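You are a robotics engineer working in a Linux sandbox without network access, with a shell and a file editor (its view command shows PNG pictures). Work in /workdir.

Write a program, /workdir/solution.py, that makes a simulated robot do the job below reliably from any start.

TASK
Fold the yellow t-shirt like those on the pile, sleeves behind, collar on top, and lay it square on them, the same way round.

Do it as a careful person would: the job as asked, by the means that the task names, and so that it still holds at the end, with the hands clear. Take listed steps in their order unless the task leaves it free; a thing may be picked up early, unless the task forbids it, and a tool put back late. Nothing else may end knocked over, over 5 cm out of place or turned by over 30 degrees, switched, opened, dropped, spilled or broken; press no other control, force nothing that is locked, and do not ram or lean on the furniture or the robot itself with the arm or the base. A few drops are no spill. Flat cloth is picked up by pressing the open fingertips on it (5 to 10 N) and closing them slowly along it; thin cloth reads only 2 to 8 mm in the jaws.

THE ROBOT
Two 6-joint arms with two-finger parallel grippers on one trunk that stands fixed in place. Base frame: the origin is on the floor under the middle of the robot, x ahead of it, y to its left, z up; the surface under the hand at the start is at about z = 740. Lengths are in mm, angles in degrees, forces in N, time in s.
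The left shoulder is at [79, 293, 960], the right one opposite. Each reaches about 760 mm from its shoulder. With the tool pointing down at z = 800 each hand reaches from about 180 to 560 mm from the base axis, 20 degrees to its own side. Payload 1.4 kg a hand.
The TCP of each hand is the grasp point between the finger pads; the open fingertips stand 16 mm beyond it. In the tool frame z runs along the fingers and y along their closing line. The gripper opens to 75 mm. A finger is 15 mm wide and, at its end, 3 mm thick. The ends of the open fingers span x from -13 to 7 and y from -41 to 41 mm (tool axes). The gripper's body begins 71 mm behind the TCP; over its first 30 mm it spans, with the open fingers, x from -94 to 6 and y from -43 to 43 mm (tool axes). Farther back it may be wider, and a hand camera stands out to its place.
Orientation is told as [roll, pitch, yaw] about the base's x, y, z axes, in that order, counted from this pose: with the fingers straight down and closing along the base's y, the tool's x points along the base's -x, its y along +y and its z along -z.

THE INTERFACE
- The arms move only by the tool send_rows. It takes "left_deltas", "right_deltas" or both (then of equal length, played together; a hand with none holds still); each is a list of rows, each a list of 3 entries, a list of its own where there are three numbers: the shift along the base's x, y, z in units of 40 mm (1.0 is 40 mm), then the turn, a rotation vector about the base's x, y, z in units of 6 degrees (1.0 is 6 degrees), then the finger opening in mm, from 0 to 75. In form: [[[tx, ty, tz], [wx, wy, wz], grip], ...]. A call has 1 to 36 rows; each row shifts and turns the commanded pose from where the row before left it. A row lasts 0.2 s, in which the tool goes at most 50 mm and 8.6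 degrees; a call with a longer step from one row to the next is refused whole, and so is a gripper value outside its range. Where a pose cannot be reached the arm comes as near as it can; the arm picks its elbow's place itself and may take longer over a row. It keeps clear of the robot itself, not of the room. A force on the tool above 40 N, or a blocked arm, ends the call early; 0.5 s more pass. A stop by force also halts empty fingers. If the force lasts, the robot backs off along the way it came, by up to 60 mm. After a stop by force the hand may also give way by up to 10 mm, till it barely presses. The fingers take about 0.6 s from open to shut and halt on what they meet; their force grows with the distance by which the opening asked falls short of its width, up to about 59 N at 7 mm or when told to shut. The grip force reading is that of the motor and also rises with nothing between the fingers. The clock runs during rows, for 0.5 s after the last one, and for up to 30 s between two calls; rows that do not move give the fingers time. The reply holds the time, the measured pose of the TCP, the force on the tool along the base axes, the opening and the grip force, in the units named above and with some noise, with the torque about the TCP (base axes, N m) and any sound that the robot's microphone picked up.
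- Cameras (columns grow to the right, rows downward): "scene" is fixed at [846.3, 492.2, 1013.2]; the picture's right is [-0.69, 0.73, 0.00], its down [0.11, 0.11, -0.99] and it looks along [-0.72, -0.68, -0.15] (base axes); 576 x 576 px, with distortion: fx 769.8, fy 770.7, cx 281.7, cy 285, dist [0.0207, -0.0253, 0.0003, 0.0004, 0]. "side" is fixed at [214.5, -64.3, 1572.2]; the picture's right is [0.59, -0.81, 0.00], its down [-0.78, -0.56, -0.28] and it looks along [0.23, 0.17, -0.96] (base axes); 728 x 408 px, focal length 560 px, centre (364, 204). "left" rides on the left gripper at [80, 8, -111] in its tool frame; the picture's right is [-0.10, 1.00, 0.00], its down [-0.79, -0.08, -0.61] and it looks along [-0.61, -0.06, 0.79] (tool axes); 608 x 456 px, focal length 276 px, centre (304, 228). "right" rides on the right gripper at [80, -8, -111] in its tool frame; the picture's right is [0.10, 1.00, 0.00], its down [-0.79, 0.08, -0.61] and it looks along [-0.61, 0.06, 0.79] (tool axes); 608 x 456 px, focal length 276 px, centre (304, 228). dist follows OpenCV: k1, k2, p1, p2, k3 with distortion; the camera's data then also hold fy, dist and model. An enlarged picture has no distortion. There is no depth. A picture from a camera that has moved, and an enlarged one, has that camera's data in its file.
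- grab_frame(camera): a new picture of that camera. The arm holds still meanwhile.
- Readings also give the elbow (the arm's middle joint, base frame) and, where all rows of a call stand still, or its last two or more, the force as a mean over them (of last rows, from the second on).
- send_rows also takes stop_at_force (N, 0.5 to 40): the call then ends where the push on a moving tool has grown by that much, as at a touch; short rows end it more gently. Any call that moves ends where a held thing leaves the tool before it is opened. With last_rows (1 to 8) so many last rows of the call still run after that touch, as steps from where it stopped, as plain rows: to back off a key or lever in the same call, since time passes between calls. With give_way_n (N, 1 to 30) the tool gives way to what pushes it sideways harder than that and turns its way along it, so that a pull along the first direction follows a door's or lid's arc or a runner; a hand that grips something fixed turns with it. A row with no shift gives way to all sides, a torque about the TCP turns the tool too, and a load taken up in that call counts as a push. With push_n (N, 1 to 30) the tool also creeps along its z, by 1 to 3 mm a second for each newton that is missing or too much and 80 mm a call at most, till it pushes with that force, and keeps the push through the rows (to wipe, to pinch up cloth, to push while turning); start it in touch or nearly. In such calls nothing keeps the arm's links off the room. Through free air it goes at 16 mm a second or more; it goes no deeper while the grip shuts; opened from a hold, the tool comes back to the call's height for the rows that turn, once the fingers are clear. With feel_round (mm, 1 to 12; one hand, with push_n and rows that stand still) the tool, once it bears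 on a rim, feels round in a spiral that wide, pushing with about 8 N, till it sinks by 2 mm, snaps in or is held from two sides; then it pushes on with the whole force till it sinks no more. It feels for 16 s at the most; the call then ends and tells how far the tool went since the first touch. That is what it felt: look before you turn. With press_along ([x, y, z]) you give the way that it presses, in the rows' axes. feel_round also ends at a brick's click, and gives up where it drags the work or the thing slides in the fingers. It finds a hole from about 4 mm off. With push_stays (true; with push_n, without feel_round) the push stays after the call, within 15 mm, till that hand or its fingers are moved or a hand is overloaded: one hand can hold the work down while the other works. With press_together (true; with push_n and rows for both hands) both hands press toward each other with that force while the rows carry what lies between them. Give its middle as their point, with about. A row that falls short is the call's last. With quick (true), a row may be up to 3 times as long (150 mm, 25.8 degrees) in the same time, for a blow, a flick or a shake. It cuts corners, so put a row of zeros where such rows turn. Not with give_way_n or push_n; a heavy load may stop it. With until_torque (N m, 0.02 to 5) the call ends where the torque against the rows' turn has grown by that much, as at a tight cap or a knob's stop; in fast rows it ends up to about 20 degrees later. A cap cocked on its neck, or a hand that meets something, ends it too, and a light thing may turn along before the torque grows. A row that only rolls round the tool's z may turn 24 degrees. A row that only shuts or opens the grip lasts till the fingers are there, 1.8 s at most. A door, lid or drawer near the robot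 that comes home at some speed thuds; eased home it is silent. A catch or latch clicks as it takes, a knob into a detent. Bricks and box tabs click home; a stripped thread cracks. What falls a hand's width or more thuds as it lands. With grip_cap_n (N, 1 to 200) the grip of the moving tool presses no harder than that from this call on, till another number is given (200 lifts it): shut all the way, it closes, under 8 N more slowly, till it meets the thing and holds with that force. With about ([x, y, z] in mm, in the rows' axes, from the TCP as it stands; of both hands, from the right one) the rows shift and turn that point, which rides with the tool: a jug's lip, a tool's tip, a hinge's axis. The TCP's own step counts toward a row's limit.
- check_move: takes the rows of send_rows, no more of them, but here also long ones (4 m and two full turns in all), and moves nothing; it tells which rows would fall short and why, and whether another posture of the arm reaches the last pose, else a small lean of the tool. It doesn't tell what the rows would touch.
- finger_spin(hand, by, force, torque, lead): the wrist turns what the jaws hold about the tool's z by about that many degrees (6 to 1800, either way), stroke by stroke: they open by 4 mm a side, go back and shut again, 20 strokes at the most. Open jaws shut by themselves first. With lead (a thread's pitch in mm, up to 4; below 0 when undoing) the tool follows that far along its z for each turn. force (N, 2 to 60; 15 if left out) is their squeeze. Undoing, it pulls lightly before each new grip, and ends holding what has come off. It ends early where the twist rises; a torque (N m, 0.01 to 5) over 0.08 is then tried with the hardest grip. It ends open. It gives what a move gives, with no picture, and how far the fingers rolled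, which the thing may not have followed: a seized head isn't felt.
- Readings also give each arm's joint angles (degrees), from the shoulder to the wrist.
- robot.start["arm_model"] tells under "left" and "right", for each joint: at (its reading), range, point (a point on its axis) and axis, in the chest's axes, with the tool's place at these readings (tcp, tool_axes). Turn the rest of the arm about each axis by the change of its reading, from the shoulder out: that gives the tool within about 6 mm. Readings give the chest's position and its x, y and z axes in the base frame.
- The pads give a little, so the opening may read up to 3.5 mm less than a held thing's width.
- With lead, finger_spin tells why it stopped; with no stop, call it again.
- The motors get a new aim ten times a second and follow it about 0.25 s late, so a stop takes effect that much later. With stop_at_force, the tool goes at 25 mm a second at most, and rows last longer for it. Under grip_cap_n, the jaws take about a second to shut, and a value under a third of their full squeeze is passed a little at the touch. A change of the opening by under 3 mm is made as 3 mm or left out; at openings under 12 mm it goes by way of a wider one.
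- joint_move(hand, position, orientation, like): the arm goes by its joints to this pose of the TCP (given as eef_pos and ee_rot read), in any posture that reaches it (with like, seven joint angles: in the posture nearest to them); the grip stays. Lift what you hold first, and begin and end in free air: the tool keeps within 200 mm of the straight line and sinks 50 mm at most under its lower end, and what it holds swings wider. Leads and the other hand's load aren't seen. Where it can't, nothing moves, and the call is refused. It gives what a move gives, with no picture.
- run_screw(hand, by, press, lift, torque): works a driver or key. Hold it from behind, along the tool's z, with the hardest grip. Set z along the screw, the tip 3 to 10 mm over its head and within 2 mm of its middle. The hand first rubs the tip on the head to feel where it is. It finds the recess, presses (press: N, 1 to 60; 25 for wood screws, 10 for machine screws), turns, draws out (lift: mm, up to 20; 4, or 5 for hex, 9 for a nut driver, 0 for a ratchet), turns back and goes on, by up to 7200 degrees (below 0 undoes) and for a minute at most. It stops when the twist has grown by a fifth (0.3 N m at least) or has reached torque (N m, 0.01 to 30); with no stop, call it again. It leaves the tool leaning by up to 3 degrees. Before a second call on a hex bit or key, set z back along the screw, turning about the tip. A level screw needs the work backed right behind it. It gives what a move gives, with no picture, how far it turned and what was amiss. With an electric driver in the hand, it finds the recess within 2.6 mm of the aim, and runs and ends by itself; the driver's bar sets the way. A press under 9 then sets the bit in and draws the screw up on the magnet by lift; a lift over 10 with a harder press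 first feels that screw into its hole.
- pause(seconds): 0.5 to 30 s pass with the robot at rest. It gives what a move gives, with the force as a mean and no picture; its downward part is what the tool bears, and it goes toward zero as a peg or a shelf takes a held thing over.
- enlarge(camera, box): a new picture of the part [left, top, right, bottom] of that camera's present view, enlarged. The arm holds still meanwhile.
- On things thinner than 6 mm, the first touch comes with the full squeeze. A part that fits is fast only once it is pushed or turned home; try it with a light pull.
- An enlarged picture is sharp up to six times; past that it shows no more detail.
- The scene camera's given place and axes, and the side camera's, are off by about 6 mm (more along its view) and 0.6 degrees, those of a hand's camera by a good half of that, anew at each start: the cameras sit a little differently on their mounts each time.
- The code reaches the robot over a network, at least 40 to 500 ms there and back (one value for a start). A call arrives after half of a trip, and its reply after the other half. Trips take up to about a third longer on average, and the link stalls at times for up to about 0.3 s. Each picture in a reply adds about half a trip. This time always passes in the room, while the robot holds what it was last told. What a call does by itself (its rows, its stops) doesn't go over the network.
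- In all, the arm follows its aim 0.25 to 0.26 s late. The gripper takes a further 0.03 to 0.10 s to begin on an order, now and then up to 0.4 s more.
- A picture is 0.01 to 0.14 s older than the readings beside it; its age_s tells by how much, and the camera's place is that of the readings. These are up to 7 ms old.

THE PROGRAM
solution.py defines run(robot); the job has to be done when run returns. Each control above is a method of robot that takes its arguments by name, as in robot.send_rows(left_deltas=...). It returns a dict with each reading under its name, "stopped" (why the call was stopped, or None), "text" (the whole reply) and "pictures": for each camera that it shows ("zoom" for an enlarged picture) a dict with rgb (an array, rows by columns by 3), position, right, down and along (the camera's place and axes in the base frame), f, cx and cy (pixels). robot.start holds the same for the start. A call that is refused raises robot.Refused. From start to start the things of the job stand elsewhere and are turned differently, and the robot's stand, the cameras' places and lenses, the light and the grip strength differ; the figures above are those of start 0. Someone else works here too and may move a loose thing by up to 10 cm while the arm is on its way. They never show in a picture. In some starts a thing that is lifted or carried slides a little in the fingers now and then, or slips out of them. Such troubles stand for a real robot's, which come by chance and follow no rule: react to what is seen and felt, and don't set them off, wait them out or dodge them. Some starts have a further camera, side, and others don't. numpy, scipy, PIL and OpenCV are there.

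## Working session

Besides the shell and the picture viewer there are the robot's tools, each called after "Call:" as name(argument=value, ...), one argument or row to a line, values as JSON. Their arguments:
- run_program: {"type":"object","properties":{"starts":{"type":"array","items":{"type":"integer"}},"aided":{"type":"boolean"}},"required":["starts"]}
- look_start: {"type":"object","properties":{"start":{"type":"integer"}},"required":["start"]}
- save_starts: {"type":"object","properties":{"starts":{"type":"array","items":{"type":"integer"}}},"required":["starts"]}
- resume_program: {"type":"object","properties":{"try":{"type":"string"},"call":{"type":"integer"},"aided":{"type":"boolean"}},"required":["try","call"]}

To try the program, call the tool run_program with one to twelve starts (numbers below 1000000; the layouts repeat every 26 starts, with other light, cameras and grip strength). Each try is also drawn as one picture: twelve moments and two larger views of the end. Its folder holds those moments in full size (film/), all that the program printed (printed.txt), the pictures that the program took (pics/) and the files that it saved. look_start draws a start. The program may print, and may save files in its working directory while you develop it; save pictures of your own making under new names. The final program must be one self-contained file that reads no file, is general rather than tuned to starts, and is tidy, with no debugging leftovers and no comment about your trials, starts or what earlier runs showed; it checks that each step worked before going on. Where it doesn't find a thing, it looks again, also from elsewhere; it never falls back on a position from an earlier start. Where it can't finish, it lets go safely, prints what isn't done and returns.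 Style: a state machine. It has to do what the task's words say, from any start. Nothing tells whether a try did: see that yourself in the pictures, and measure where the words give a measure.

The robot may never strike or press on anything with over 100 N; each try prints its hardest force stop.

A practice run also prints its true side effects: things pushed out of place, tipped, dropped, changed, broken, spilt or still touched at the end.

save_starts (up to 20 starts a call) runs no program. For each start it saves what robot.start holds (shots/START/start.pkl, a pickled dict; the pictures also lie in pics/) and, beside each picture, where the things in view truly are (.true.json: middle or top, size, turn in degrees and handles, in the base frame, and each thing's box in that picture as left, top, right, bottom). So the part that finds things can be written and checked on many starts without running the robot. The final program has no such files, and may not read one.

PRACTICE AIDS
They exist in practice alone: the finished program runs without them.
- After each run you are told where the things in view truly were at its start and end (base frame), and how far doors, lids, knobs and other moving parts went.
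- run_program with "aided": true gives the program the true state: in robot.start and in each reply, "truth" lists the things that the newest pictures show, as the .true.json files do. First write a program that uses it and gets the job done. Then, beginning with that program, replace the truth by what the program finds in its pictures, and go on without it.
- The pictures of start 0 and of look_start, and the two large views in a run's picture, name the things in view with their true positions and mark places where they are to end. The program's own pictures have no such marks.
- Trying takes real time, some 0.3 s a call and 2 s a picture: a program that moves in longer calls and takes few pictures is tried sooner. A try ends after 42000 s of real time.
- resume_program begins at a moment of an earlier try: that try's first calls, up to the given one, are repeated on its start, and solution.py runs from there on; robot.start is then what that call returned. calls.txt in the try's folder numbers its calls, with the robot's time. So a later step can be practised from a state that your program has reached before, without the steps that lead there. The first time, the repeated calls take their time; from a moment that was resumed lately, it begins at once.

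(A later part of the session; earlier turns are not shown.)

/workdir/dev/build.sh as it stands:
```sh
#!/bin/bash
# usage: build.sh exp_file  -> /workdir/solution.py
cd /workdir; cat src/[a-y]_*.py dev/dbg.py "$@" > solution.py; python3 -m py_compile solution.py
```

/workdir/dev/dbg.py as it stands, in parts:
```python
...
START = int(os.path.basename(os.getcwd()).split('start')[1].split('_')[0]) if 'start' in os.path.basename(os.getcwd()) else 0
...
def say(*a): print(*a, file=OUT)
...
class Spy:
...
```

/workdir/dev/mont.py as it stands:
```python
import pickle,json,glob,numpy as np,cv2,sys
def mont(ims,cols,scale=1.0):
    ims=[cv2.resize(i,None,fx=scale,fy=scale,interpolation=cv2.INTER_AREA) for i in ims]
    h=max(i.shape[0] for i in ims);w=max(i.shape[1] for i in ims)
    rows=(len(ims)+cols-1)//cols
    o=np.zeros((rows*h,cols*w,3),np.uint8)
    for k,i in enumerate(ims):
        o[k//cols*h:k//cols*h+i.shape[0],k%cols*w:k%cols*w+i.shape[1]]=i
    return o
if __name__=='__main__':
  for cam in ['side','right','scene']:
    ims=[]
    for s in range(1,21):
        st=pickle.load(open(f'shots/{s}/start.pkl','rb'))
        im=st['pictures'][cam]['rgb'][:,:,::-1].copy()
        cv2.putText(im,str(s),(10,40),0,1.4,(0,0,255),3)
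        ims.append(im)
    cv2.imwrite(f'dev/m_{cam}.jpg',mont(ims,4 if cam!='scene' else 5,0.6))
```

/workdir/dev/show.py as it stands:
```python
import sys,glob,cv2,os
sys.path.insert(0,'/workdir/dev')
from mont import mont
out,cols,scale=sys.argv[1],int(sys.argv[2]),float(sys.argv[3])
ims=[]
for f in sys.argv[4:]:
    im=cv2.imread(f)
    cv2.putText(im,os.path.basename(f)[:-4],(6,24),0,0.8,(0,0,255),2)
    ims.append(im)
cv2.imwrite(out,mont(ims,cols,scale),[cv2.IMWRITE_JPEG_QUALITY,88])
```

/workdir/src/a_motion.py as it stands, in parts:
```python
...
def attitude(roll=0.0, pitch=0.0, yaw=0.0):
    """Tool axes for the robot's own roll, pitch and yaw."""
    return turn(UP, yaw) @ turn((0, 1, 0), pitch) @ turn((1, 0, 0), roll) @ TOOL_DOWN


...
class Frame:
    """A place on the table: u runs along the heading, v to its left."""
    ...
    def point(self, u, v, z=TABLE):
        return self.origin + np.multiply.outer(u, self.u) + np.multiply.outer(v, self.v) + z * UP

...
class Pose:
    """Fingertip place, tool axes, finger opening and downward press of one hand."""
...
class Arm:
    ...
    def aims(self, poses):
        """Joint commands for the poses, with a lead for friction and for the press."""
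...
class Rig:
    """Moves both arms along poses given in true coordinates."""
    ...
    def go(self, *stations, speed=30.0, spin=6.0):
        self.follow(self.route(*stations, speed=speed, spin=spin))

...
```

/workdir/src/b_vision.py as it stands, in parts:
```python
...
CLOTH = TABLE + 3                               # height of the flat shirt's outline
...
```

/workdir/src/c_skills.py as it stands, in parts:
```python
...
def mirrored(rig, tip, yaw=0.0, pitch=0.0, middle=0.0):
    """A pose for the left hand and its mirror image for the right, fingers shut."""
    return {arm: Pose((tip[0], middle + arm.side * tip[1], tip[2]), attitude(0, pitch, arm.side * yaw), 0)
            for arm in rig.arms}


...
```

Call:
run_program(
  starts=[313,339,365,391,417,443,469,495,531,554,583,606],
  aided=true,
)

```text
start 313: the program ran to its end; ended at 4 s after 4 calls; force stops 0; side effects: none; picture: runs/008_start313/film.png
truly, at the start (base frame, mm): yellow t-shirt middle [446.0, 56.0, 742.0], its own corners (two of the hem, then the upper outer ends) [[226.0, -126.0, 742.0], [204.0, 206.0, 742.0], [544.0, 315.0, 743.0], [577.0, -189.0, 743.0]], the middle of its top edge [648.0, 69.0, 742.0], 100% lying open; folded yellow t-shirt middle [297.0, -368.0, 792.0], turned -99.0 degrees; folded yellow t-shirt middle [299.0, -382.0, 771.0], turned -98.0 degrees; folded yellow t-shirt middle [305.0, -378.0, 750.0], turned -101.0 degrees
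truly, at the end (base frame, mm): yellow t-shirt middle [446.0, 56.0, 742.0], its own corners (two of the hem, then the upper outer ends) [[226.0, -126.0, 742.0], [204.0, 206.0, 742.0], [544.0, 315.0, 743.0], [577.0, -189.0, 743.0]], the middle of its top edge [648.0, 69.0, 742.0], 100% lying open; folded yellow t-shirt middle [297.0, -368.0, 792.0], turned -99.0 degrees; folded yellow t-shirt middle [299.0, -382.0, 771.0], turned -98.0 degrees; folded yellow t-shirt middle [305.0, -378.0, 750.0], turned -101.0 degrees
TROUBLE the right hand does not reach [330.0 -165.0 995.0]

start 339: the program ran to its end; ended at 4 s after 4 calls; force stops 0; side effects: none; picture: runs/008_start339/film.png
truly, at the start (base frame, mm): yellow t-shirt middle [446.0, 55.0, 742.0], its own corners (two of the hem, then the upper outer ends) [[226.0, -126.0, 742.0], [204.0, 206.0, 742.0], [544.0, 315.0, 743.0], [577.0, -189.0, 743.0]], the middle of its top edge [648.0, 69.0, 742.0], 100% lying open; folded yellow t-shirt middle [297.0, -369.0, 792.0], turned -99.0 degrees; folded yellow t-shirt middle [299.0, -382.0, 771.0], turned -98.0 degrees; folded yellow t-shirt middle [305.0, -378.0, 750.0], turned -101.0 degrees
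truly, at the end (base frame, mm): yellow t-shirt middle [446.0, 55.0, 742.0], its own corners (two of the hem, then the upper outer ends) [[226.0, -126.0, 742.0], [204.0, 206.0, 742.0], [544.0, 315.0, 743.0], [577.0, -189.0, 743.0]], the middle of its top edge [648.0, 69.0, 742.0], 100% lying open; folded yellow t-shirt middle [297.0, -369.0, 792.0], turned -99.0 degrees; folded yellow t-shirt middle [299.0, -382.0, 771.0], turned -98.0 degrees; folded yellow t-shirt middle [305.0, -378.0, 750.0], turned -101.0 degrees
TROUBLE the left hand does not reach [330.0 165.0 995.0]

start 365: the program ran to its end; ended at 5 s after 4 calls; force stops 0; side effects: none; picture: runs/008_start365/film.png
truly, at the start (base frame, mm): yellow t-shirt middle [446.0, 56.0, 742.0], its own corners (two of the hem, then the upper outer ends) [[226.0, -126.0, 742.0], [204.0, 206.0, 742.0], [544.0, 315.0, 743.0], [577.0, -189.0, 743.0]], the middle of its top edge [648.0, 69.0, 742.0], 100% lying open; folded yellow t-shirt middle [297.0, -368.0, 792.0], turned -99.0 degrees; folded yellow t-shirt middle [299.0, -382.0, 771.0], turned -98.0 degrees; folded yellow t-shirt middle [305.0, -378.0, 750.0], turned -101.0 degrees
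truly, at the end (base frame, mm): yellow t-shirt middle [446.0, 56.0, 742.0], its own corners (two of the hem, then the upper outer ends) [[226.0, -126.0, 742.0], [204.0, 206.0, 742.0], [544.0, 315.0, 743.0], [577.0, -189.0, 743.0]], the middle of its top edge [648.0, 69.0, 742.0], 100% lying open; folded yellow t-shirt middle [297.0, -368.0, 792.0], turned -99.0 degrees; folded yellow t-shirt middle [299.0, -382.0, 771.0], turned -98.0 degrees; folded yellow t-shirt middle [305.0, -378.0, 750.0], turned -101.0 degrees
TROUBLE the right hand does not reach [330.0 -165.0 995.0]

start 391: the program ran to its end; ended at 41 s after 39 calls; force stops 0; side effects: wj tee is still touched; picture: runs/008_start391/film.png
truly, at the start (base frame, mm): yellow t-shirt middle [446.0, 56.0, 742.0], its own corners (two of the hem, then the upper outer ends) [[226.0, -126.0, 742.0], [204.0, 206.0, 742.0], [544.0, 315.0, 743.0], [577.0, -189.0, 743.0]], the middle of its top edge [648.0, 69.0, 742.0], 100% lying open; folded yellow t-shirt middle [297.0, -368.0, 792.0], turned -99.0 degrees; folded yellow t-shirt middle [299.0, -382.0, 771.0], turned -98.0 degrees; folded yellow t-shirt middle [305.0, -378.0, 750.0], turned -101.0 degrees
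truly, at the end (base frame, mm): yellow t-shirt middle [452.0, 38.0, 743.0], its own corners (two of the hem, then the upper outer ends) [[242.0, -153.0, 742.0], [352.0, 31.0, 748.0], [526.0, 307.0, 743.0], [590.0, -192.0, 741.0]], the middle of its top edge [648.0, 69.0, 742.0], 96% lying open; folded yellow t-shirt middle [297.0, -368.0, 792.0], turned -99.0 degrees; folded yellow t-shirt middle [299.0, -382.0, 771.0], turned -98.0 degrees; folded yellow t-shirt middle [305.0, -378.0, 750.0], turned -101.0 degrees; sealed bead pot middle [760.0, 550.0, 779.0], turned 90.0 degrees
TROUBLE right hand out of reach, approached as far as the arm can: row 3 (row 3: the arm would meet the robot's body; short by 5.0 mm and 0.0 degrees)

start 417: the program ran to its end; ended at 4 s after 4 calls; force stops 0; side effects: none; picture: runs/008_start417/film.png
truly, at the start (base frame, mm): yellow t-shirt middle [446.0, 56.0, 742.0], its own corners (two of the hem, then the upper outer ends) [[226.0, -126.0, 742.0], [204.0, 206.0, 742.0], [544.0, 315.0, 743.0], [577.0, -189.0, 743.0]], the middle of its top edge [648.0, 69.0, 742.0], 100% lying open; folded yellow t-shirt middle [297.0, -368.0, 792.0], turned -99.0 degrees; folded yellow t-shirt middle [299.0, -382.0, 771.0], turned -98.0 degrees; folded yellow t-shirt middle [305.0, -378.0, 750.0], turned -101.0 degrees
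truly, at the end (base frame, mm): yellow t-shirt middle [446.0, 56.0, 742.0], its own corners (two of the hem, then the upper outer ends) [[226.0, -126.0, 742.0], [204.0, 206.0, 742.0], [544.0, 315.0, 743.0], [577.0, -189.0, 743.0]], the middle of its top edge [648.0, 69.0, 742.0], 100% lying open; folded yellow t-shirt middle [297.0, -368.0, 792.0], turned -99.0 degrees; folded yellow t-shirt middle [299.0, -382.0, 771.0], turned -98.0 degrees; folded yellow t-shirt middle [305.0, -378.0, 750.0], turned -101.0 degrees
TROUBLE the right hand does not reach [330.0 -165.0 995.0]

start 443: the program ran to its end; ended at 5 s after 4 calls; force stops 0; side effects: none; picture: runs/008_start443/film.png
truly, at the start (base frame, mm): yellow t-shirt middle [446.0, 55.0, 742.0], its own corners (two of the hem, then the upper outer ends) [[226.0, -126.0, 742.0], [204.0, 206.0, 742.0], [544.0, 315.0, 743.0], [577.0, -189.0, 743.0]], the middle of its top edge [648.0, 69.0, 742.0], 100% lying open; folded yellow t-shirt middle [297.0, -369.0, 792.0], turned -99.0 degrees; folded yellow t-shirt middle [299.0, -382.0, 771.0], turned -98.0 degrees; folded yellow t-shirt middle [305.0, -378.0, 750.0], turned -101.0 degrees
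truly, at the end (base frame, mm): yellow t-shirt middle [446.0, 55.0, 742.0], its own corners (two of the hem, then the upper outer ends) [[226.0, -126.0, 742.0], [204.0, 206.0, 742.0], [544.0, 315.0, 743.0], [577.0, -189.0, 743.0]], the middle of its top edge [648.0, 69.0, 742.0], 100% lying open; folded yellow t-shirt middle [297.0, -369.0, 792.0], turned -99.0 degrees; folded yellow t-shirt middle [299.0, -382.0, 771.0], turned -98.0 degrees; folded yellow t-shirt middle [305.0, -378.0, 750.0], turned -101.0 degrees
TROUBLE the right hand does not reach [330.0 -165.0 995.0]

start 469: the program ran to its end; ended at 5 s after 4 calls; force stops 0; side effects: none; picture: runs/008_start469/film.png
truly, at the start (base frame, mm): yellow t-shirt middle [446.0, 55.0, 742.0], its own corners (two of the hem, then the upper outer ends) [[226.0, -126.0, 742.0], [204.0, 206.0, 742.0], [544.0, 315.0, 743.0], [577.0, -189.0, 743.0]], the middle of its top edge [648.0, 69.0, 742.0], 100% lying open; folded yellow t-shirt middle [297.0, -369.0, 792.0], turned -99.0 degrees; folded yellow t-shirt middle [299.0, -382.0, 771.0], turned -98.0 degrees; folded yellow t-shirt middle [305.0, -378.0, 750.0], turned -101.0 degrees
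truly, at the end (base frame, mm): yellow t-shirt middle [446.0, 55.0, 742.0], its own corners (two of the hem, then the upper outer ends) [[226.0, -126.0, 742.0], [204.0, 206.0, 742.0], [544.0, 315.0, 743.0], [577.0, -189.0, 743.0]], the middle of its top edge [648.0, 69.0, 742.0], 100% lying open; folded yellow t-shirt middle [297.0, -369.0, 792.0], turned -99.0 degrees; folded yellow t-shirt middle [299.0, -382.0, 771.0], turned -98.0 degrees; folded yellow t-shirt middle [305.0, -378.0, 750.0], turned -101.0 degrees
TROUBLE the right hand does not reach [330.0 -165.0 995.0]

start 495: the program ran to its end; ended at 5 s after 4 calls; force stops 0; side effects: none; picture: runs/008_start495/film.png
truly, at the start (base frame, mm): yellow t-shirt middle [446.0, 56.0, 742.0], its own corners (two of the hem, then the upper outer ends) [[226.0, -126.0, 742.0], [204.0, 206.0, 742.0], [544.0, 315.0, 743.0], [577.0, -189.0, 743.0]], the middle of its top edge [648.0, 69.0, 742.0], 100% lying open; folded yellow t-shirt middle [297.0, -368.0, 792.0], turned -99.0 degrees; folded yellow t-shirt middle [299.0, -382.0, 771.0], turned -98.0 degrees; folded yellow t-shirt middle [305.0, -378.0, 750.0], turned -101.0 degrees
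truly, at the end (base frame, mm): yellow t-shirt middle [446.0, 56.0, 742.0], its own corners (two of the hem, then the upper outer ends) [[226.0, -126.0, 742.0], [204.0, 206.0, 742.0], [544.0, 315.0, 743.0], [577.0, -189.0, 743.0]], the middle of its top edge [648.0, 69.0, 742.0], 100% lying open; folded yellow t-shirt middle [297.0, -368.0, 792.0], turned -99.0 degrees; folded yellow t-shirt middle [299.0, -382.0, 771.0], turned -98.0 degrees; folded yellow t-shirt middle [305.0, -378.0, 750.0], turned -101.0 degrees
TROUBLE the right hand does not reach [330.0 -165.0 995.0]

start 531: the program ran to its end; ended at 4 s after 4 calls; force stops 0; side effects: none; picture: runs/008_start531/film.png
truly, at the start (base frame, mm): yellow t-shirt middle [465.0, 112.0, 742.0], its own corners (two of the hem, then the upper outer ends) [[192.0, 28.0, 742.0], [298.0, 344.0, 742.0], [654.0, 315.0, 743.0], [493.0, -164.0, 743.0]], the middle of its top edge [657.0, 48.0, 742.0], 100% lying open; folded yellow t-shirt middle [384.0, -370.0, 792.0], turned -81.0 degrees; folded yellow t-shirt middle [390.0, -371.0, 771.0], turned -79.0 degrees; folded yellow t-shirt middle [395.0, -364.0, 750.0], turned -82.0 degrees
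truly, at the end (base frame, mm): yellow t-shirt middle [465.0, 112.0, 742.0], its own corners (two of the hem, then the upper outer ends) [[192.0, 28.0, 742.0], [298.0, 344.0, 742.0], [654.0, 315.0, 743.0], [493.0, -164.0, 743.0]], the middle of its top edge [657.0, 48.0, 742.0], 100% lying open; folded yellow t-shirt middle [384.0, -370.0, 792.0], turned -81.0 degrees; folded yellow t-shirt middle [390.0, -371.0, 771.0], turned -79.0 degrees; folded yellow t-shirt middle [395.0, -364.0, 750.0], turned -82.0 degrees
TROUBLE the left hand does not reach [330.0 165.0 995.0]

start 554: the program ran to its end; ended at 39 s after 33 calls; force stops 0; side effects: none; picture: runs/008_start554/film.png
truly, at the start (base frame, mm): yellow t-shirt middle [476.0, 73.0, 742.0], its own corners (two of the hem, then the upper outer ends) [[313.0, -161.0, 742.0], [202.0, 153.0, 742.0], [500.0, 349.0, 743.0], [668.0, -127.0, 743.0]], the middle of its top edge [667.0, 141.0, 742.0], 100% lying open; folded yellow t-shirt middle [367.0, -401.0, 792.0], turned -103.0 degrees; folded yellow t-shirt middle [368.0, -414.0, 771.0], turned -102.0 degrees; folded yellow t-shirt middle [374.0, -408.0, 750.0], turned -105.0 degrees
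truly, at the end (base frame, mm): yellow t-shirt middle [459.0, 23.0, 742.0], its own corners (two of the hem, then the upper outer ends) [[253.0, -170.0, 742.0], [225.0, 162.0, 742.0], [526.0, 287.0, 742.0], [609.0, -208.0, 742.0]], the middle of its top edge [655.0, 54.0, 742.0], 100% lying open; folded yellow t-shirt middle [367.0, -401.0, 792.0], turned -103.0 degrees; folded yellow t-shirt middle [368.0, -414.0, 771.0], turned -102.0 degrees; folded yellow t-shirt middle [374.0, -408.0, 750.0], turned -105.0 degrees; sealed bead pot middle [940.0, 400.0, 779.0], turned 90.0 degrees
TROUBLE left hand out of reach, approached as far as the arm can: row 13 (row 13: the arm would meet the other arm; short by 3.0 mm and 1.0 degrees)

start 583: the program ran to its end; ended at 4 s after 4 calls; force stops 0; side effects: none; picture: runs/008_start583/film.png
truly, at the start (base frame, mm): yellow t-shirt middle [465.0, 112.0, 742.0], its own corners (two of the hem, then the upper outer ends) [[192.0, 28.0, 742.0], [298.0, 344.0, 742.0], [654.0, 315.0, 743.0], [493.0, -164.0, 743.0]], the middle of its top edge [657.0, 48.0, 742.0], 100% lying open; folded yellow t-shirt middle [384.0, -370.0, 792.0], turned -81.0 degrees; folded yellow t-shirt middle [390.0, -371.0, 771.0], turned -79.0 degrees; folded yellow t-shirt middle [395.0, -364.0, 750.0], turned -82.0 degrees
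truly, at the end (base frame, mm): yellow t-shirt middle [465.0, 112.0, 742.0], its own corners (two of the hem, then the upper outer ends) [[192.0, 28.0, 742.0], [298.0, 344.0, 742.0], [654.0, 315.0, 743.0], [493.0, -164.0, 743.0]], the middle of its top edge [657.0, 48.0, 742.0], 100% lying open; folded yellow t-shirt middle [384.0, -370.0, 792.0], turned -81.0 degrees; folded yellow t-shirt middle [390.0, -371.0, 771.0], turned -79.0 degrees; folded yellow t-shirt middle [395.0, -364.0, 750.0], turned -82.0 degrees
TROUBLE the left hand does not reach [330.0 165.0 995.0]

start 606: the program ran to its end; ended at 4 s after 4 calls; force stops 0; side effects: none; picture: runs/008_start606/film.png
truly, at the start (base frame, mm): yellow t-shirt middle [476.0, 73.0, 742.0], its own corners (two of the hem, then the upper outer ends) [[313.0, -161.0, 742.0], [202.0, 153.0, 742.0], [500.0, 349.0, 743.0], [668.0, -127.0, 743.0]], the middle of its top edge [667.0, 141.0, 742.0], 100% lying open; folded yellow t-shirt middle [367.0, -401.0, 792.0], turned -103.0 degrees; folded yellow t-shirt middle [368.0, -414.0, 771.0], turned -102.0 degrees; folded yellow t-shirt middle [374.0, -408.0, 750.0], turned -105.0 degrees
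truly, at the end (base frame, mm): yellow t-shirt middle [476.0, 73.0, 742.0], its own corners (two of the hem, then the upper outer ends) [[313.0, -161.0, 742.0], [202.0, 153.0, 742.0], [500.0, 349.0, 743.0], [668.0, -127.0, 743.0]], the middle of its top edge [667.0, 141.0, 742.0], 100% lying open; folded yellow t-shirt middle [367.0, -401.0, 792.0], turned -103.0 degrees; folded yellow t-shirt middle [368.0, -414.0, 771.0], turned -102.0 degrees; folded yellow t-shirt middle [374.0, -408.0, 750.0], turned -105.0 degrees
TROUBLE the left hand does not reach [330.0 165.0 995.0]
```

```bash
cd /workdir/runs; cat 008_start391/out.txt | cut -c1-260; grep -v "^  #" 008_start554/out.txt | cut -c1-300; cd 008_start391; ls; python3 ../../dev/show.py ../../dev/v.jpg 3 0.7 a_slid.jpg b0h.jpg b1h.jpg b0s.jpg b1s.jpg b2.jpg
```

```text
{'g': 40, 'F': 90, 'N': 3, 'slack': 8, 'lead': 0.0, 'h': 0.7, 'hy': 20, 'su': 40, 'sv': 110, 'in': 4}
  #1 send_ t=1.6 l [329.1 165.1 1009.5] [-0.1 -0.6 -0.7] g0.0 F[-3.0 3.4 -1.8] r [327.7 -163.7 1009.4] [0.2 -0.1 -1.5] g0.0 F[-0.8 -1.6 -1.6]  
  #4 send_ t=5.5 l [399.2 211.9 974.5] [0.1 0.3 -73.9] g0.0 F[0.1 -0.6 1.1] r [399.6 -212.5 973.8] [0.0 0.0 73.7] g0.0 F[-0.2 1.6 1.3]  
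  #7 send_ t=8.3 l [496.7 174.0 930.6] [0.6 -10.1 -30.9] g0.0 F[-7.1 1.3 -1.1] r [497.3 -172.5 930.6] [-0.4 -10.7 30.9] g0.0 F[-5.2 -1.1 -1.4]  
  #10 send_ t=12.0 l [328.2 150.3 899.0] [0.2 0.0 29.5] g0.0 F[3.3 -1.4 1.0] r [328.1 -148.2 899.2] [-0.1 0.1 -29.5] g0.0 F[2.9 1.9 0.3]  
  #13 send_ t=14.2 l [267.4 151.8 879.4] [0.2 0.1 0.6] g0.0 F[3.3 -1.4 1.3] r [267.8 -150.3 880.3] [0.1 0.1 -0.6] g0.0 F[1.7 1.4 0.1]  
survey 0.9035279900467748 1.0 [3.5 -1.3 0.0] -0.6386439021754753 [0.7 1.8 0.0 -2.8 -0.9 -2.2 -0.2 -0.5 -0.0 2.2 1.5 -5.5 -1.5 3.4 12.7] [-0.3 1.7 0.2 -0.3 0.5 3.8 -0.4 -0.2 -0.0 -1.7 2.3 -3.8 1.5 -3.4 8.0]
  #16 send_ t=17.3 l [246.6 156.8 776.5] [2.6 6.1 2.9] g0.0 F[1.2 0.2 1.5] r [264.3 -64.2 781.4] [1.4 3.7 4.4] g0.0 F[-0.9 -1.4 0.5]  
  #17 send_ t=18.4 l [250.2 154.1 775.4] [2.0 5.2 2.9] g0.0 F[-1.1 1.4 -1.1] r [264.9 -62.5 782.2] [1.6 3.9 4.2] g0.0 F[-2.4 -1.8 0.8]  
  #18 send_ t=19.4 l [252.6 152.3 778.3] [1.5 5.1 3.0] g0.0 F[-0.4 0.8 -1.8]  
  #19 send_ t=20.7 l [245.6 156.9 757.9] [2.2 6.0 2.9] g0.0 F[-0.8 1.2 10.8] r [259.6 -66.9 758.6] [1.0 4.6 4.0] g0.0 F[0.7 -1.0 8.4]  
  #20 send_ t=21.5 l [246.3 156.4 758.1] [2.5 6.4 2.8] g0.0 F[-3.1 1.8 7.5] r [261.1 -65.9 758.6] [0.7 4.8 3.9] g0.0 F[-2.5 -4.2 7.1]  
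  #21 send_ t=23.2 l [265.3 118.4 758.5] [2.8 6.3 -0.3] g0.0 F[-2.6 3.3 3.8] r [273.9 -98.5 758.8] [2.9 3.2 1.1] g0.0 F[1.2 2.7 3.3]  
  #22 send_ t=24.3 l [277.0 108.6 800.3] [0.7 3.6 -0.2] g0.0 F[0.3 1.0 -1.6] r [275.7 -102.1 799.3] [2.4 2.6 1.1] g0.0 F[-0.9 0.1 -0.2]  
  #23 send_ t=26.2 l [325.6 166.7 973.1] [0.4 -0.7 3.1] g0.0 F[0.3 -0.2 -2.0] r [327.7 -159.8 977.8] [1.9 -2.8 3.3] g0.0 F[-0.3 1.0 -1.1]  
  #26 send_ t=28.2 l [426.1 178.1 954.4] [0.6 -3.6 -20.3] g0.0 F[-4.3 0.4 -1.0] r [433.6 -167.9 957.0] [-0.1 -6.4 27.3] g0.0 F[-4.0 -0.8 -1.8]  
TRUTH a_slid [[242.0, -153.0, 742.0], [217.0, 169.0, 748.0], [527.0, 307.0, 743.0], [590.0, -192.0, 741.0]] [648.0, 69.0, 742.0] 754.0 1.0
after slide 0.7383177570093458 [226.5 10.1 0.0] 7.056005588140881 truth [229.5 8.0 0.0] 8.292955661081502
  #29 send_ t=32.2 l [508.2 276.8 833.7] [1.1 0.9 9.5] g40.0 F[-7.0 0.2 -1.1] r [222.3 157.9 837.1] [1.9 3.1 12.0] g40.0 F[-3.2 -5.5 -0.6]  
  #32 send_ t=33.8 l [505.4 276.7 783.9] [1.4 2.1 9.8] g40.0 F[-0.1 0.4 0.5] r [219.8 155.2 786.3] [0.6 4.1 11.2] g40.0 F[0.7 -0.5 0.0]  
  #33 send_ t=34.8 l [513.9 276.3 784.2] [1.0 0.3 9.9] g40.0 F[-5.6 -1.3 -0.2] r [223.5 158.9 785.4] [1.5 3.4 11.1] g40.0 F[0.4 -0.7 -0.4]  
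  #34 send_ t=35.8 l [512.2 277.9 784.5] [1.1 0.7 10.0] g40.0 F[-1.2 -0.6 0.1]  
  #35 send_ t=37.1 l [509.1 277.2 757.9] [1.3 1.5 9.9] g40.0 F[0.6 0.1 4.9] r [221.5 157.6 762.3] [1.1 3.7 11.1] g40.0 F[1.1 0.3 6.0]  ["row 3 (row 3: the arm would meet the robot's body; short by 5.0 mm and 0.0 degrees)"]
TROUBLE right hand out of reach, approached as far as the arm can: row 3 (row 3: the arm would meet the robot's body; short by 5.0 mm and 0.0 degrees)
  #36 joint t=38.6 r [333.2 -245.1 928.2] [-0.2 0.4 -2.3] g40.0 F[2.5 0.7 -0.4]  
clock: 38.6
left_eef_pos: [509.1, 277.0, 757.8]
left_ee_rot: [1.4, 1.4, 9.9]
left_ft_force: [-0.3, 0.0, 5.6]
left_wrist_torque: [0.0, -0.03, -0.03]
left_finger_gap: 40.0
left_gripper_force: 0.1
left_joint angles: [2.1, 64.8, 0.0, 56.3, 60.6, 91.1, 12.0]
left_elbow: [318.8, 290.0, 1072.0]
right_eef_pos: [333.2, -245.1, 928.2]
right_ee_rot: [-0.2, 0.4, -2.3]
right_ft_force: [2.5, 0.7, -0.4]
right_wrist_torque: [0.01, 0.0, -0.06]
right_finger_gap: 40.0
right_gripper_force: 0.0
right_joint angles: [9.6, 12.3, 0.0, 102.8, 65.4, 90.1, 11.9]
right_elbow: [135.1, -286.9, 1217.8]
chest position: [-0.2,
  #37 joint t=39.5 r [332.9 -248.3 950.3] [-0.2 0.4 -0.4] g40.0 F[0.5 0.8 -1.4]  
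  #38 send_ t=40.6 r [328.3 -249.1 952.8] [-0.3 1.3 -0.2] g9.9 F[0.0 0.3 -1.7]  
  #39 send_ t=41.4 r [325.9 -249.7 934.2] [-0.3 1.3 -0.1] g9.9 F[1.3 1.1 0.8]  
{'g': 40, 'F': 90, 'N': 6, 'slack': 8, 'lead': 0.0, 'h': 0.7, 'hy': 20, 'su': 140, 'sv': 110, 'in': 4}
survey 0.8910263815225544 1.0 [0.1 3.2 0.0] 0.10419172111148356 [0.8 0.6 0.6 -1.3 2.7 -1.0 -0.2 -0.2 0.1 -0.9 -1.1 -1.4 -1.4 2.8 3.0] [-0.1 1.1 -0.0 0.6 -1.5 0.3 0.5 0.0 -0.2 -6.9 3.2 -0.8 1.4 -2.8 3.4]
TRUTH a_slid [[253.0, -170.0, 742.0], [225.0, 162.0, 742.0], [526.0, 287.0, 742.0], [609.0, -208.0, 742.0]] [655.0, 54.0, 742.0] 757.0 1.0
after slide 0.5700934579439252 [238.8 0.2 0.0] 6.034873436630911 truth [239.0 -4.0 0.0] 7.937188000622946
TROUBLE left hand out of reach, approached as far as the arm can: row 13 (row 13: the arm would meet the other arm; short by 3.0 mm and 1.0 degrees)
clock: 36.2
left_eef_pos: [525.5, 249.9, 843.9]
left_ee_rot: [-2.7, 0.3, 6.4]
left_ft_force: [-4.3, 0.4, -0.7]
left_wrist_torque: [-0.01, -0.01, -0.03]
left_finger_gap: 40.0
left_gripper_force: 0.0
left_joint angles: [4.2, 64.5, 0.0, 37.0, 78.3, 87.3, 10.6]
left_elbow: [317.9, 280.9, 1074.2]
right_eef_pos: [326.5, -247.5, 929.4]
right_ee_rot: [-0.5, 1.8, -2.1]
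right_ft_force: [3.3, 0.6, 0.3]
right_wrist_torque: [0.03, 0.04, -0.01]
right_finger_gap: 40.0
right_gripper_force: 0.0
right_joint angles: [9.4, 12.1, 0.0, 103.0, 66.7, 90.1, 11.4]
right_elbow: [133.8, -288.1, 1218.1]
chest position: [-
a_slid.jpg
b0h.jpg
b0s.jpg
calls.txt
film
film.png
out.txt
pics
printed.txt
solution.py[ WARN:0@0.017] global loadsave.cpp:275 findDecoder imread_('b1h.jpg'): can't open/read file: check file path/integrity
[ WARN:0@0.019] global loadsave.cpp:275 findDecoder imread_('b1s.jpg'): can't open/read file: check file path/integrity
[ WARN:0@0.019] global loadsave.cpp:275 findDecoder imread_('b2.jpg'): can't open/read file: check file path/integrity
Traceback (most recent call last):
  File "/workdir/runs/008_start391/../../dev/show.py", line 10, in <module>
    cv2.imwrite(out,mont(ims,cols,scale),[cv2.IMWRITE_JPEG_QUALITY,88])
                    ~~~~^^^^^^^^^^^^^^^^
  File "/workdir/dev/mont.py", line 3, in mont
    ims=[cv2.resize(i,None,fx=scale,fy=scale,interpolation=cv2.INTER_AREA) for i in ims]
         ~~~~~~~~~~^^^^^^^^^^^^^^^^^^^^^^^^^^^^^^^^^^^^^^^^^^^^^^^^^^^^^^^
cv2.error: OpenCV(4.12.0) /io/opencv/modules/imgproc/src/resize.cpp:4208: error: (-215:Assertion failed) !ssize.empty() in function 'resize'
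```

View /workdir/dev/v.jpg

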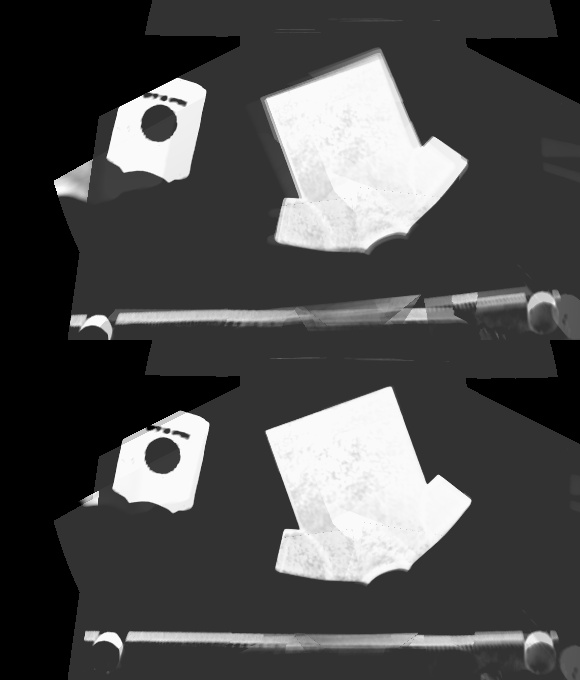

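```bash
cd /workdir; sed -i 's/^for f in sys.argv\[4:\]:/for f in [f for f in sys.argv[4:] if os.path.exists(f)]:/' dev/show.py; cd runs/008_start391; python3 ../../dev/show.py ../../dev/v.jpg 3 0.75 a_slid.jpg ../008_start554/a_slid.jpg b0h.jpg b0s.jpg film/11*.png film/08*.png
```

```text
(no output)
```

View /workdir/dev/v.jpg

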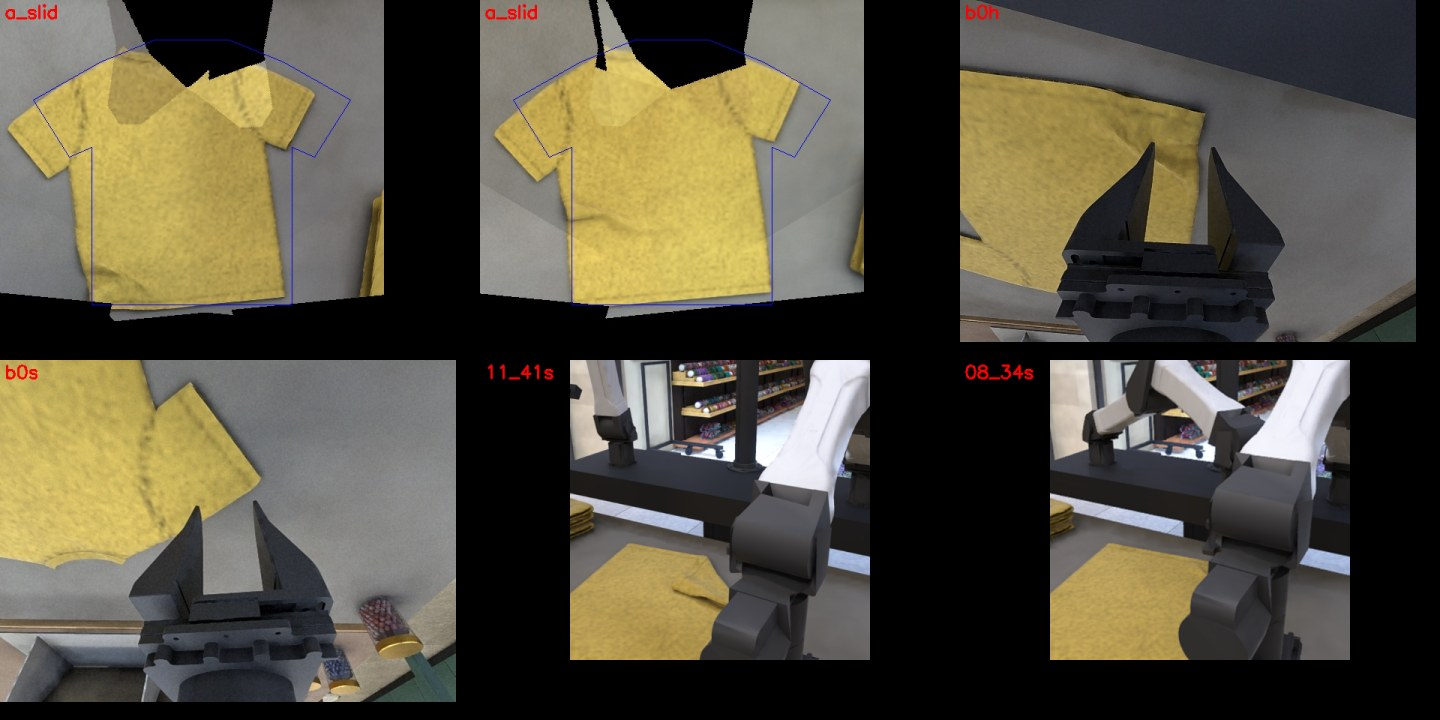

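```bash
cd /workdir; cat > dev/e2.py <<'E'

def check(rig, paths):
    try:
        rows = {}
        for a, p in paths.items():
            rows[a.name + '_deltas'] = a.rows(a.aims(p), [x.grip for x in p])[0]
    except Trouble as e:
        return 'R '
    t = rig.robot.r.check_move(**rows)['text']
    if 'every row' in t: return '. '
    import re
    row = re.search(r'row (\d+)', t).group(1)
    return ('A' if 'other arm' in t else 'B' if 'body' in t else '?') + '0123456789abcdefghij'[int(row)]

def run(robot):
    rig = Rig(Spy(robot)); L, R = rig.arms
    rig.go(mirrored(rig, (330, 165, 900)))
    opts = [(0, 0), (0, -8), (-45, 0), (45, 0), (45, 15), (45, 30), (90, 0), (90, 15), (90, 30), (65, 25)]
    say('yaw,lean', opts)
    hx = {0: 215, 1: 235, 2: 255}[START % 26]
    for c in (-30, 0, 30):
        for ang in (-6, 0, 6):
            f = Frame(hx, c, ang); o = []
            for yaw, lean in opts:
                hp, sp = [], []
                try:
                    ax = attitude(0, -lean, yaw + ang)
                    for t, dz in [(0, 70), (0, -8)] + [(t, 0) for t in np.linspace(.15, 1, 7)]:
                        w = np.pi * t
                        hp.append(Pose(f.point(25, 90 + 58 * np.cos(w), CLOTH + dz + 48 * np.sin(w) + 10 * t), ax, 40 if t == 0 else 0))
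                        tip = f.point(322, 90 + 125 * np.cos(w), CLOTH + dz + 95 * np.sin(w) + 10 * t)
                        sp.append(Pose(tip, L.lean(tip, ang - 10 * t), 40 if t == 0 else 0))
                    o.append(check(rig, {L: sp, R: hp}))
                except Trouble: o.append('S ')
            say('%4d %4d %3d' % (hx, c, ang), '  '.join(o))
E
dev/build.sh dev/e2.py
```

```text
(no output)
```

Call:
run_program(
  starts=[0,1,2],
  aided=true,
)

```text
start 0: the program ran to its end; ended at 54 s after 78 calls; force stops 0; side effects: none; picture: runs/009_start0/film.png
truly, at the start (base frame, mm): yellow t-shirt middle [519.0, 19.0, 742.0], its own corners (two of the hem, then the upper outer ends) [[313.0, -179.0, 742.0], [266.0, 151.0, 742.0], [597.0, 285.0, 743.0], [668.0, -215.0, 743.0]], the middle of its top edge [720.0, 47.0, 742.0], 100% lying open; folded yellow t-shirt middle [456.0, -316.0, 792.0], turned -99.0 degrees; folded yellow t-shirt middle [458.0, -329.0, 771.0], turned -98.0 degrees; folded yellow t-shirt middle [464.0, -325.0, 750.0], turned -100.0 degrees
truly, at the end (base frame, mm): yellow t-shirt middle [519.0, 19.0, 742.0], its own corners (two of the hem, then the upper outer ends) [[313.0, -179.0, 742.0], [266.0, 151.0, 742.0], [597.0, 285.0, 743.0], [668.0, -215.0, 743.0]], the middle of its top edge [720.0, 47.0, 742.0], 100% lying open; folded yellow t-shirt middle [456.0, -316.0, 792.0], turned -99.0 degrees; folded yellow t-shirt middle [458.0, -329.0, 771.0], turned -98.0 degrees; folded yellow t-shirt middle [464.0, -325.0, 750.0], turned -100.0 degrees

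start 1: the program ran to its end; ended at 32 s after 71 calls; force stops 0; side effects: none; picture: runs/009_start1/film.png
truly, at the start (base frame, mm): yellow t-shirt middle [446.0, 55.0, 742.0], its own corners (two of the hem, then the upper outer ends) [[226.0, -126.0, 742.0], [204.0, 206.0, 742.0], [544.0, 315.0, 743.0], [577.0, -189.0, 743.0]], the middle of its top edge [648.0, 69.0, 742.0], 100% lying open; folded yellow t-shirt middle [297.0, -369.0, 792.0], turned -99.0 degrees; folded yellow t-shirt middle [299.0, -382.0, 771.0], turned -98.0 degrees; folded yellow t-shirt middle [305.0, -378.0, 750.0], turned -101.0 degrees
truly, at the end (base frame, mm): yellow t-shirt middle [446.0, 55.0, 742.0], its own corners (two of the hem, then the upper outer ends) [[226.0, -126.0, 742.0], [204.0, 206.0, 742.0], [544.0, 315.0, 743.0], [577.0, -189.0, 743.0]], the middle of its top edge [648.0, 69.0, 742.0], 100% lying open; folded yellow t-shirt middle [297.0, -369.0, 792.0], turned -99.0 degrees; folded yellow t-shirt middle [299.0, -382.0, 771.0], turned -98.0 degrees; folded yellow t-shirt middle [305.0, -378.0, 750.0], turned -101.0 degrees

start 2: the program ran to its end; ended at 40 s after 70 calls; force stops 0; side effects: none; picture: runs/009_start2/film.png
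truly, at the start (base frame, mm): yellow t-shirt middle [498.0, 139.0, 742.0], its own corners (two of the hem, then the upper outer ends) [[315.0, -81.0, 742.0], [232.0, 242.0, 742.0], [546.0, 412.0, 743.0], [672.0, -77.0, 743.0]], the middle of its top edge [694.0, 190.0, 742.0], 100% lying open
truly, at the end (base frame, mm): yellow t-shirt middle [498.0, 139.0, 742.0], its own corners (two of the hem, then the upper outer ends) [[315.0, -81.0, 742.0], [232.0, 242.0, 742.0], [546.0, 412.0, 743.0], [672.0, -77.0, 743.0]], the middle of its top edge [694.0, 190.0, 742.0], 100% lying open; folded yellow t-shirt middle [540.0, -360.0, 792.0], turned -93.0 degrees; folded yellow t-shirt middle [544.0, -368.0, 771.0], turned -91.0 degrees; folded yellow t-shirt middle [549.0, -365.0, 750.0], turned -94.0 degrees
```

```bash
cd /workdir/runs; grep -h yaw 009_start0/out.txt; cat 009_*/out.txt | grep -v "#\|yaw"
```

```text
yaw,lean [(0, 0), (0, -8), (-45, 0), (45, 0), (45, 15), (45, 30), (90, 0), (90, 15), (90, 30), (65, 25)]
 215  -30  -6 A1  A4  .   A1  A1  A6  A1  A1  .   . 
 215  -30   0 A1  A8  B2  A1  A9  A7  A1  .   .   . 
 215  -30   6 A8  A7  B2  A4  B2  A7  A4  .   .   . 
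 215    0  -6 A1  A1  A1  A1  A1  B2  R   A1  .   . 
 215    0   0 A1  A4  B2  A1  A5  A6  A4  A1  .   . 
 215    0   6 A8  A7  B2  A1  A9  A7  A1  A8  .   . 
 215   30  -6 R   R   A1  R   A1  A2  R   A1  .   A1
 215   30   0 R   R   A1  R   A2  B2  R   A1  .   . 
 215   30   6 R   R   B2  R   A7  B2  R   A5  .   . 
 235  -30  -6 A1  A1  .   A1  A1  A5  A1  A1  .   . 
 235  -30   0 A6  A1  .   A1  A6  A6  A1  A1  .   . 
 235  -30   6 A1  A8  B2  A1  B2  A7  A1  .   .   . 
 235    0  -6 A1  R   A1  R   A1  A4  R   A1  .   A1
 235    0   0 A1  R   A9  R   A1  A6  R   A1  .   . 
 235    0   6 A1  R   B2  R   A8  A6  A4  A8  .   . 
 235   30  -6 R   R   A1  R   A1  A1  R   A1  .   A1
 235   30   0 R   R   A1  R   A1  A5  R   A1  .   . 
 235   30   6 R   R   A8  R   A4  A5  R   A4  .   . 
 255  -30  -6 A1  A7  .   A1  A1  A8  A1  A1  .   . 
 255  -30   0 A1  A7  .   A1  .   .   A1  .   .   . 
 255  -30   6 A8  A8  .   A1  .   B2  A1  .   .   . 
 255    0  -6 A1  R   A7  R   A1  .   R   A1  .   A7
 255    0   0 A1  R   A9  R   A1  .   R   A1  .   . 
 255    0   6 A1  R   .   R   A5  B2  R   A5  .   . 
 255   30  -6 R   R   A5  R   A1  A8  R   A1  .   A1
 255   30   0 R   R   A1  R   A1  .   R   A1  .   A8
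 255   30   6 R   R   .   R   A1  B2  R   A1  .   . 
```

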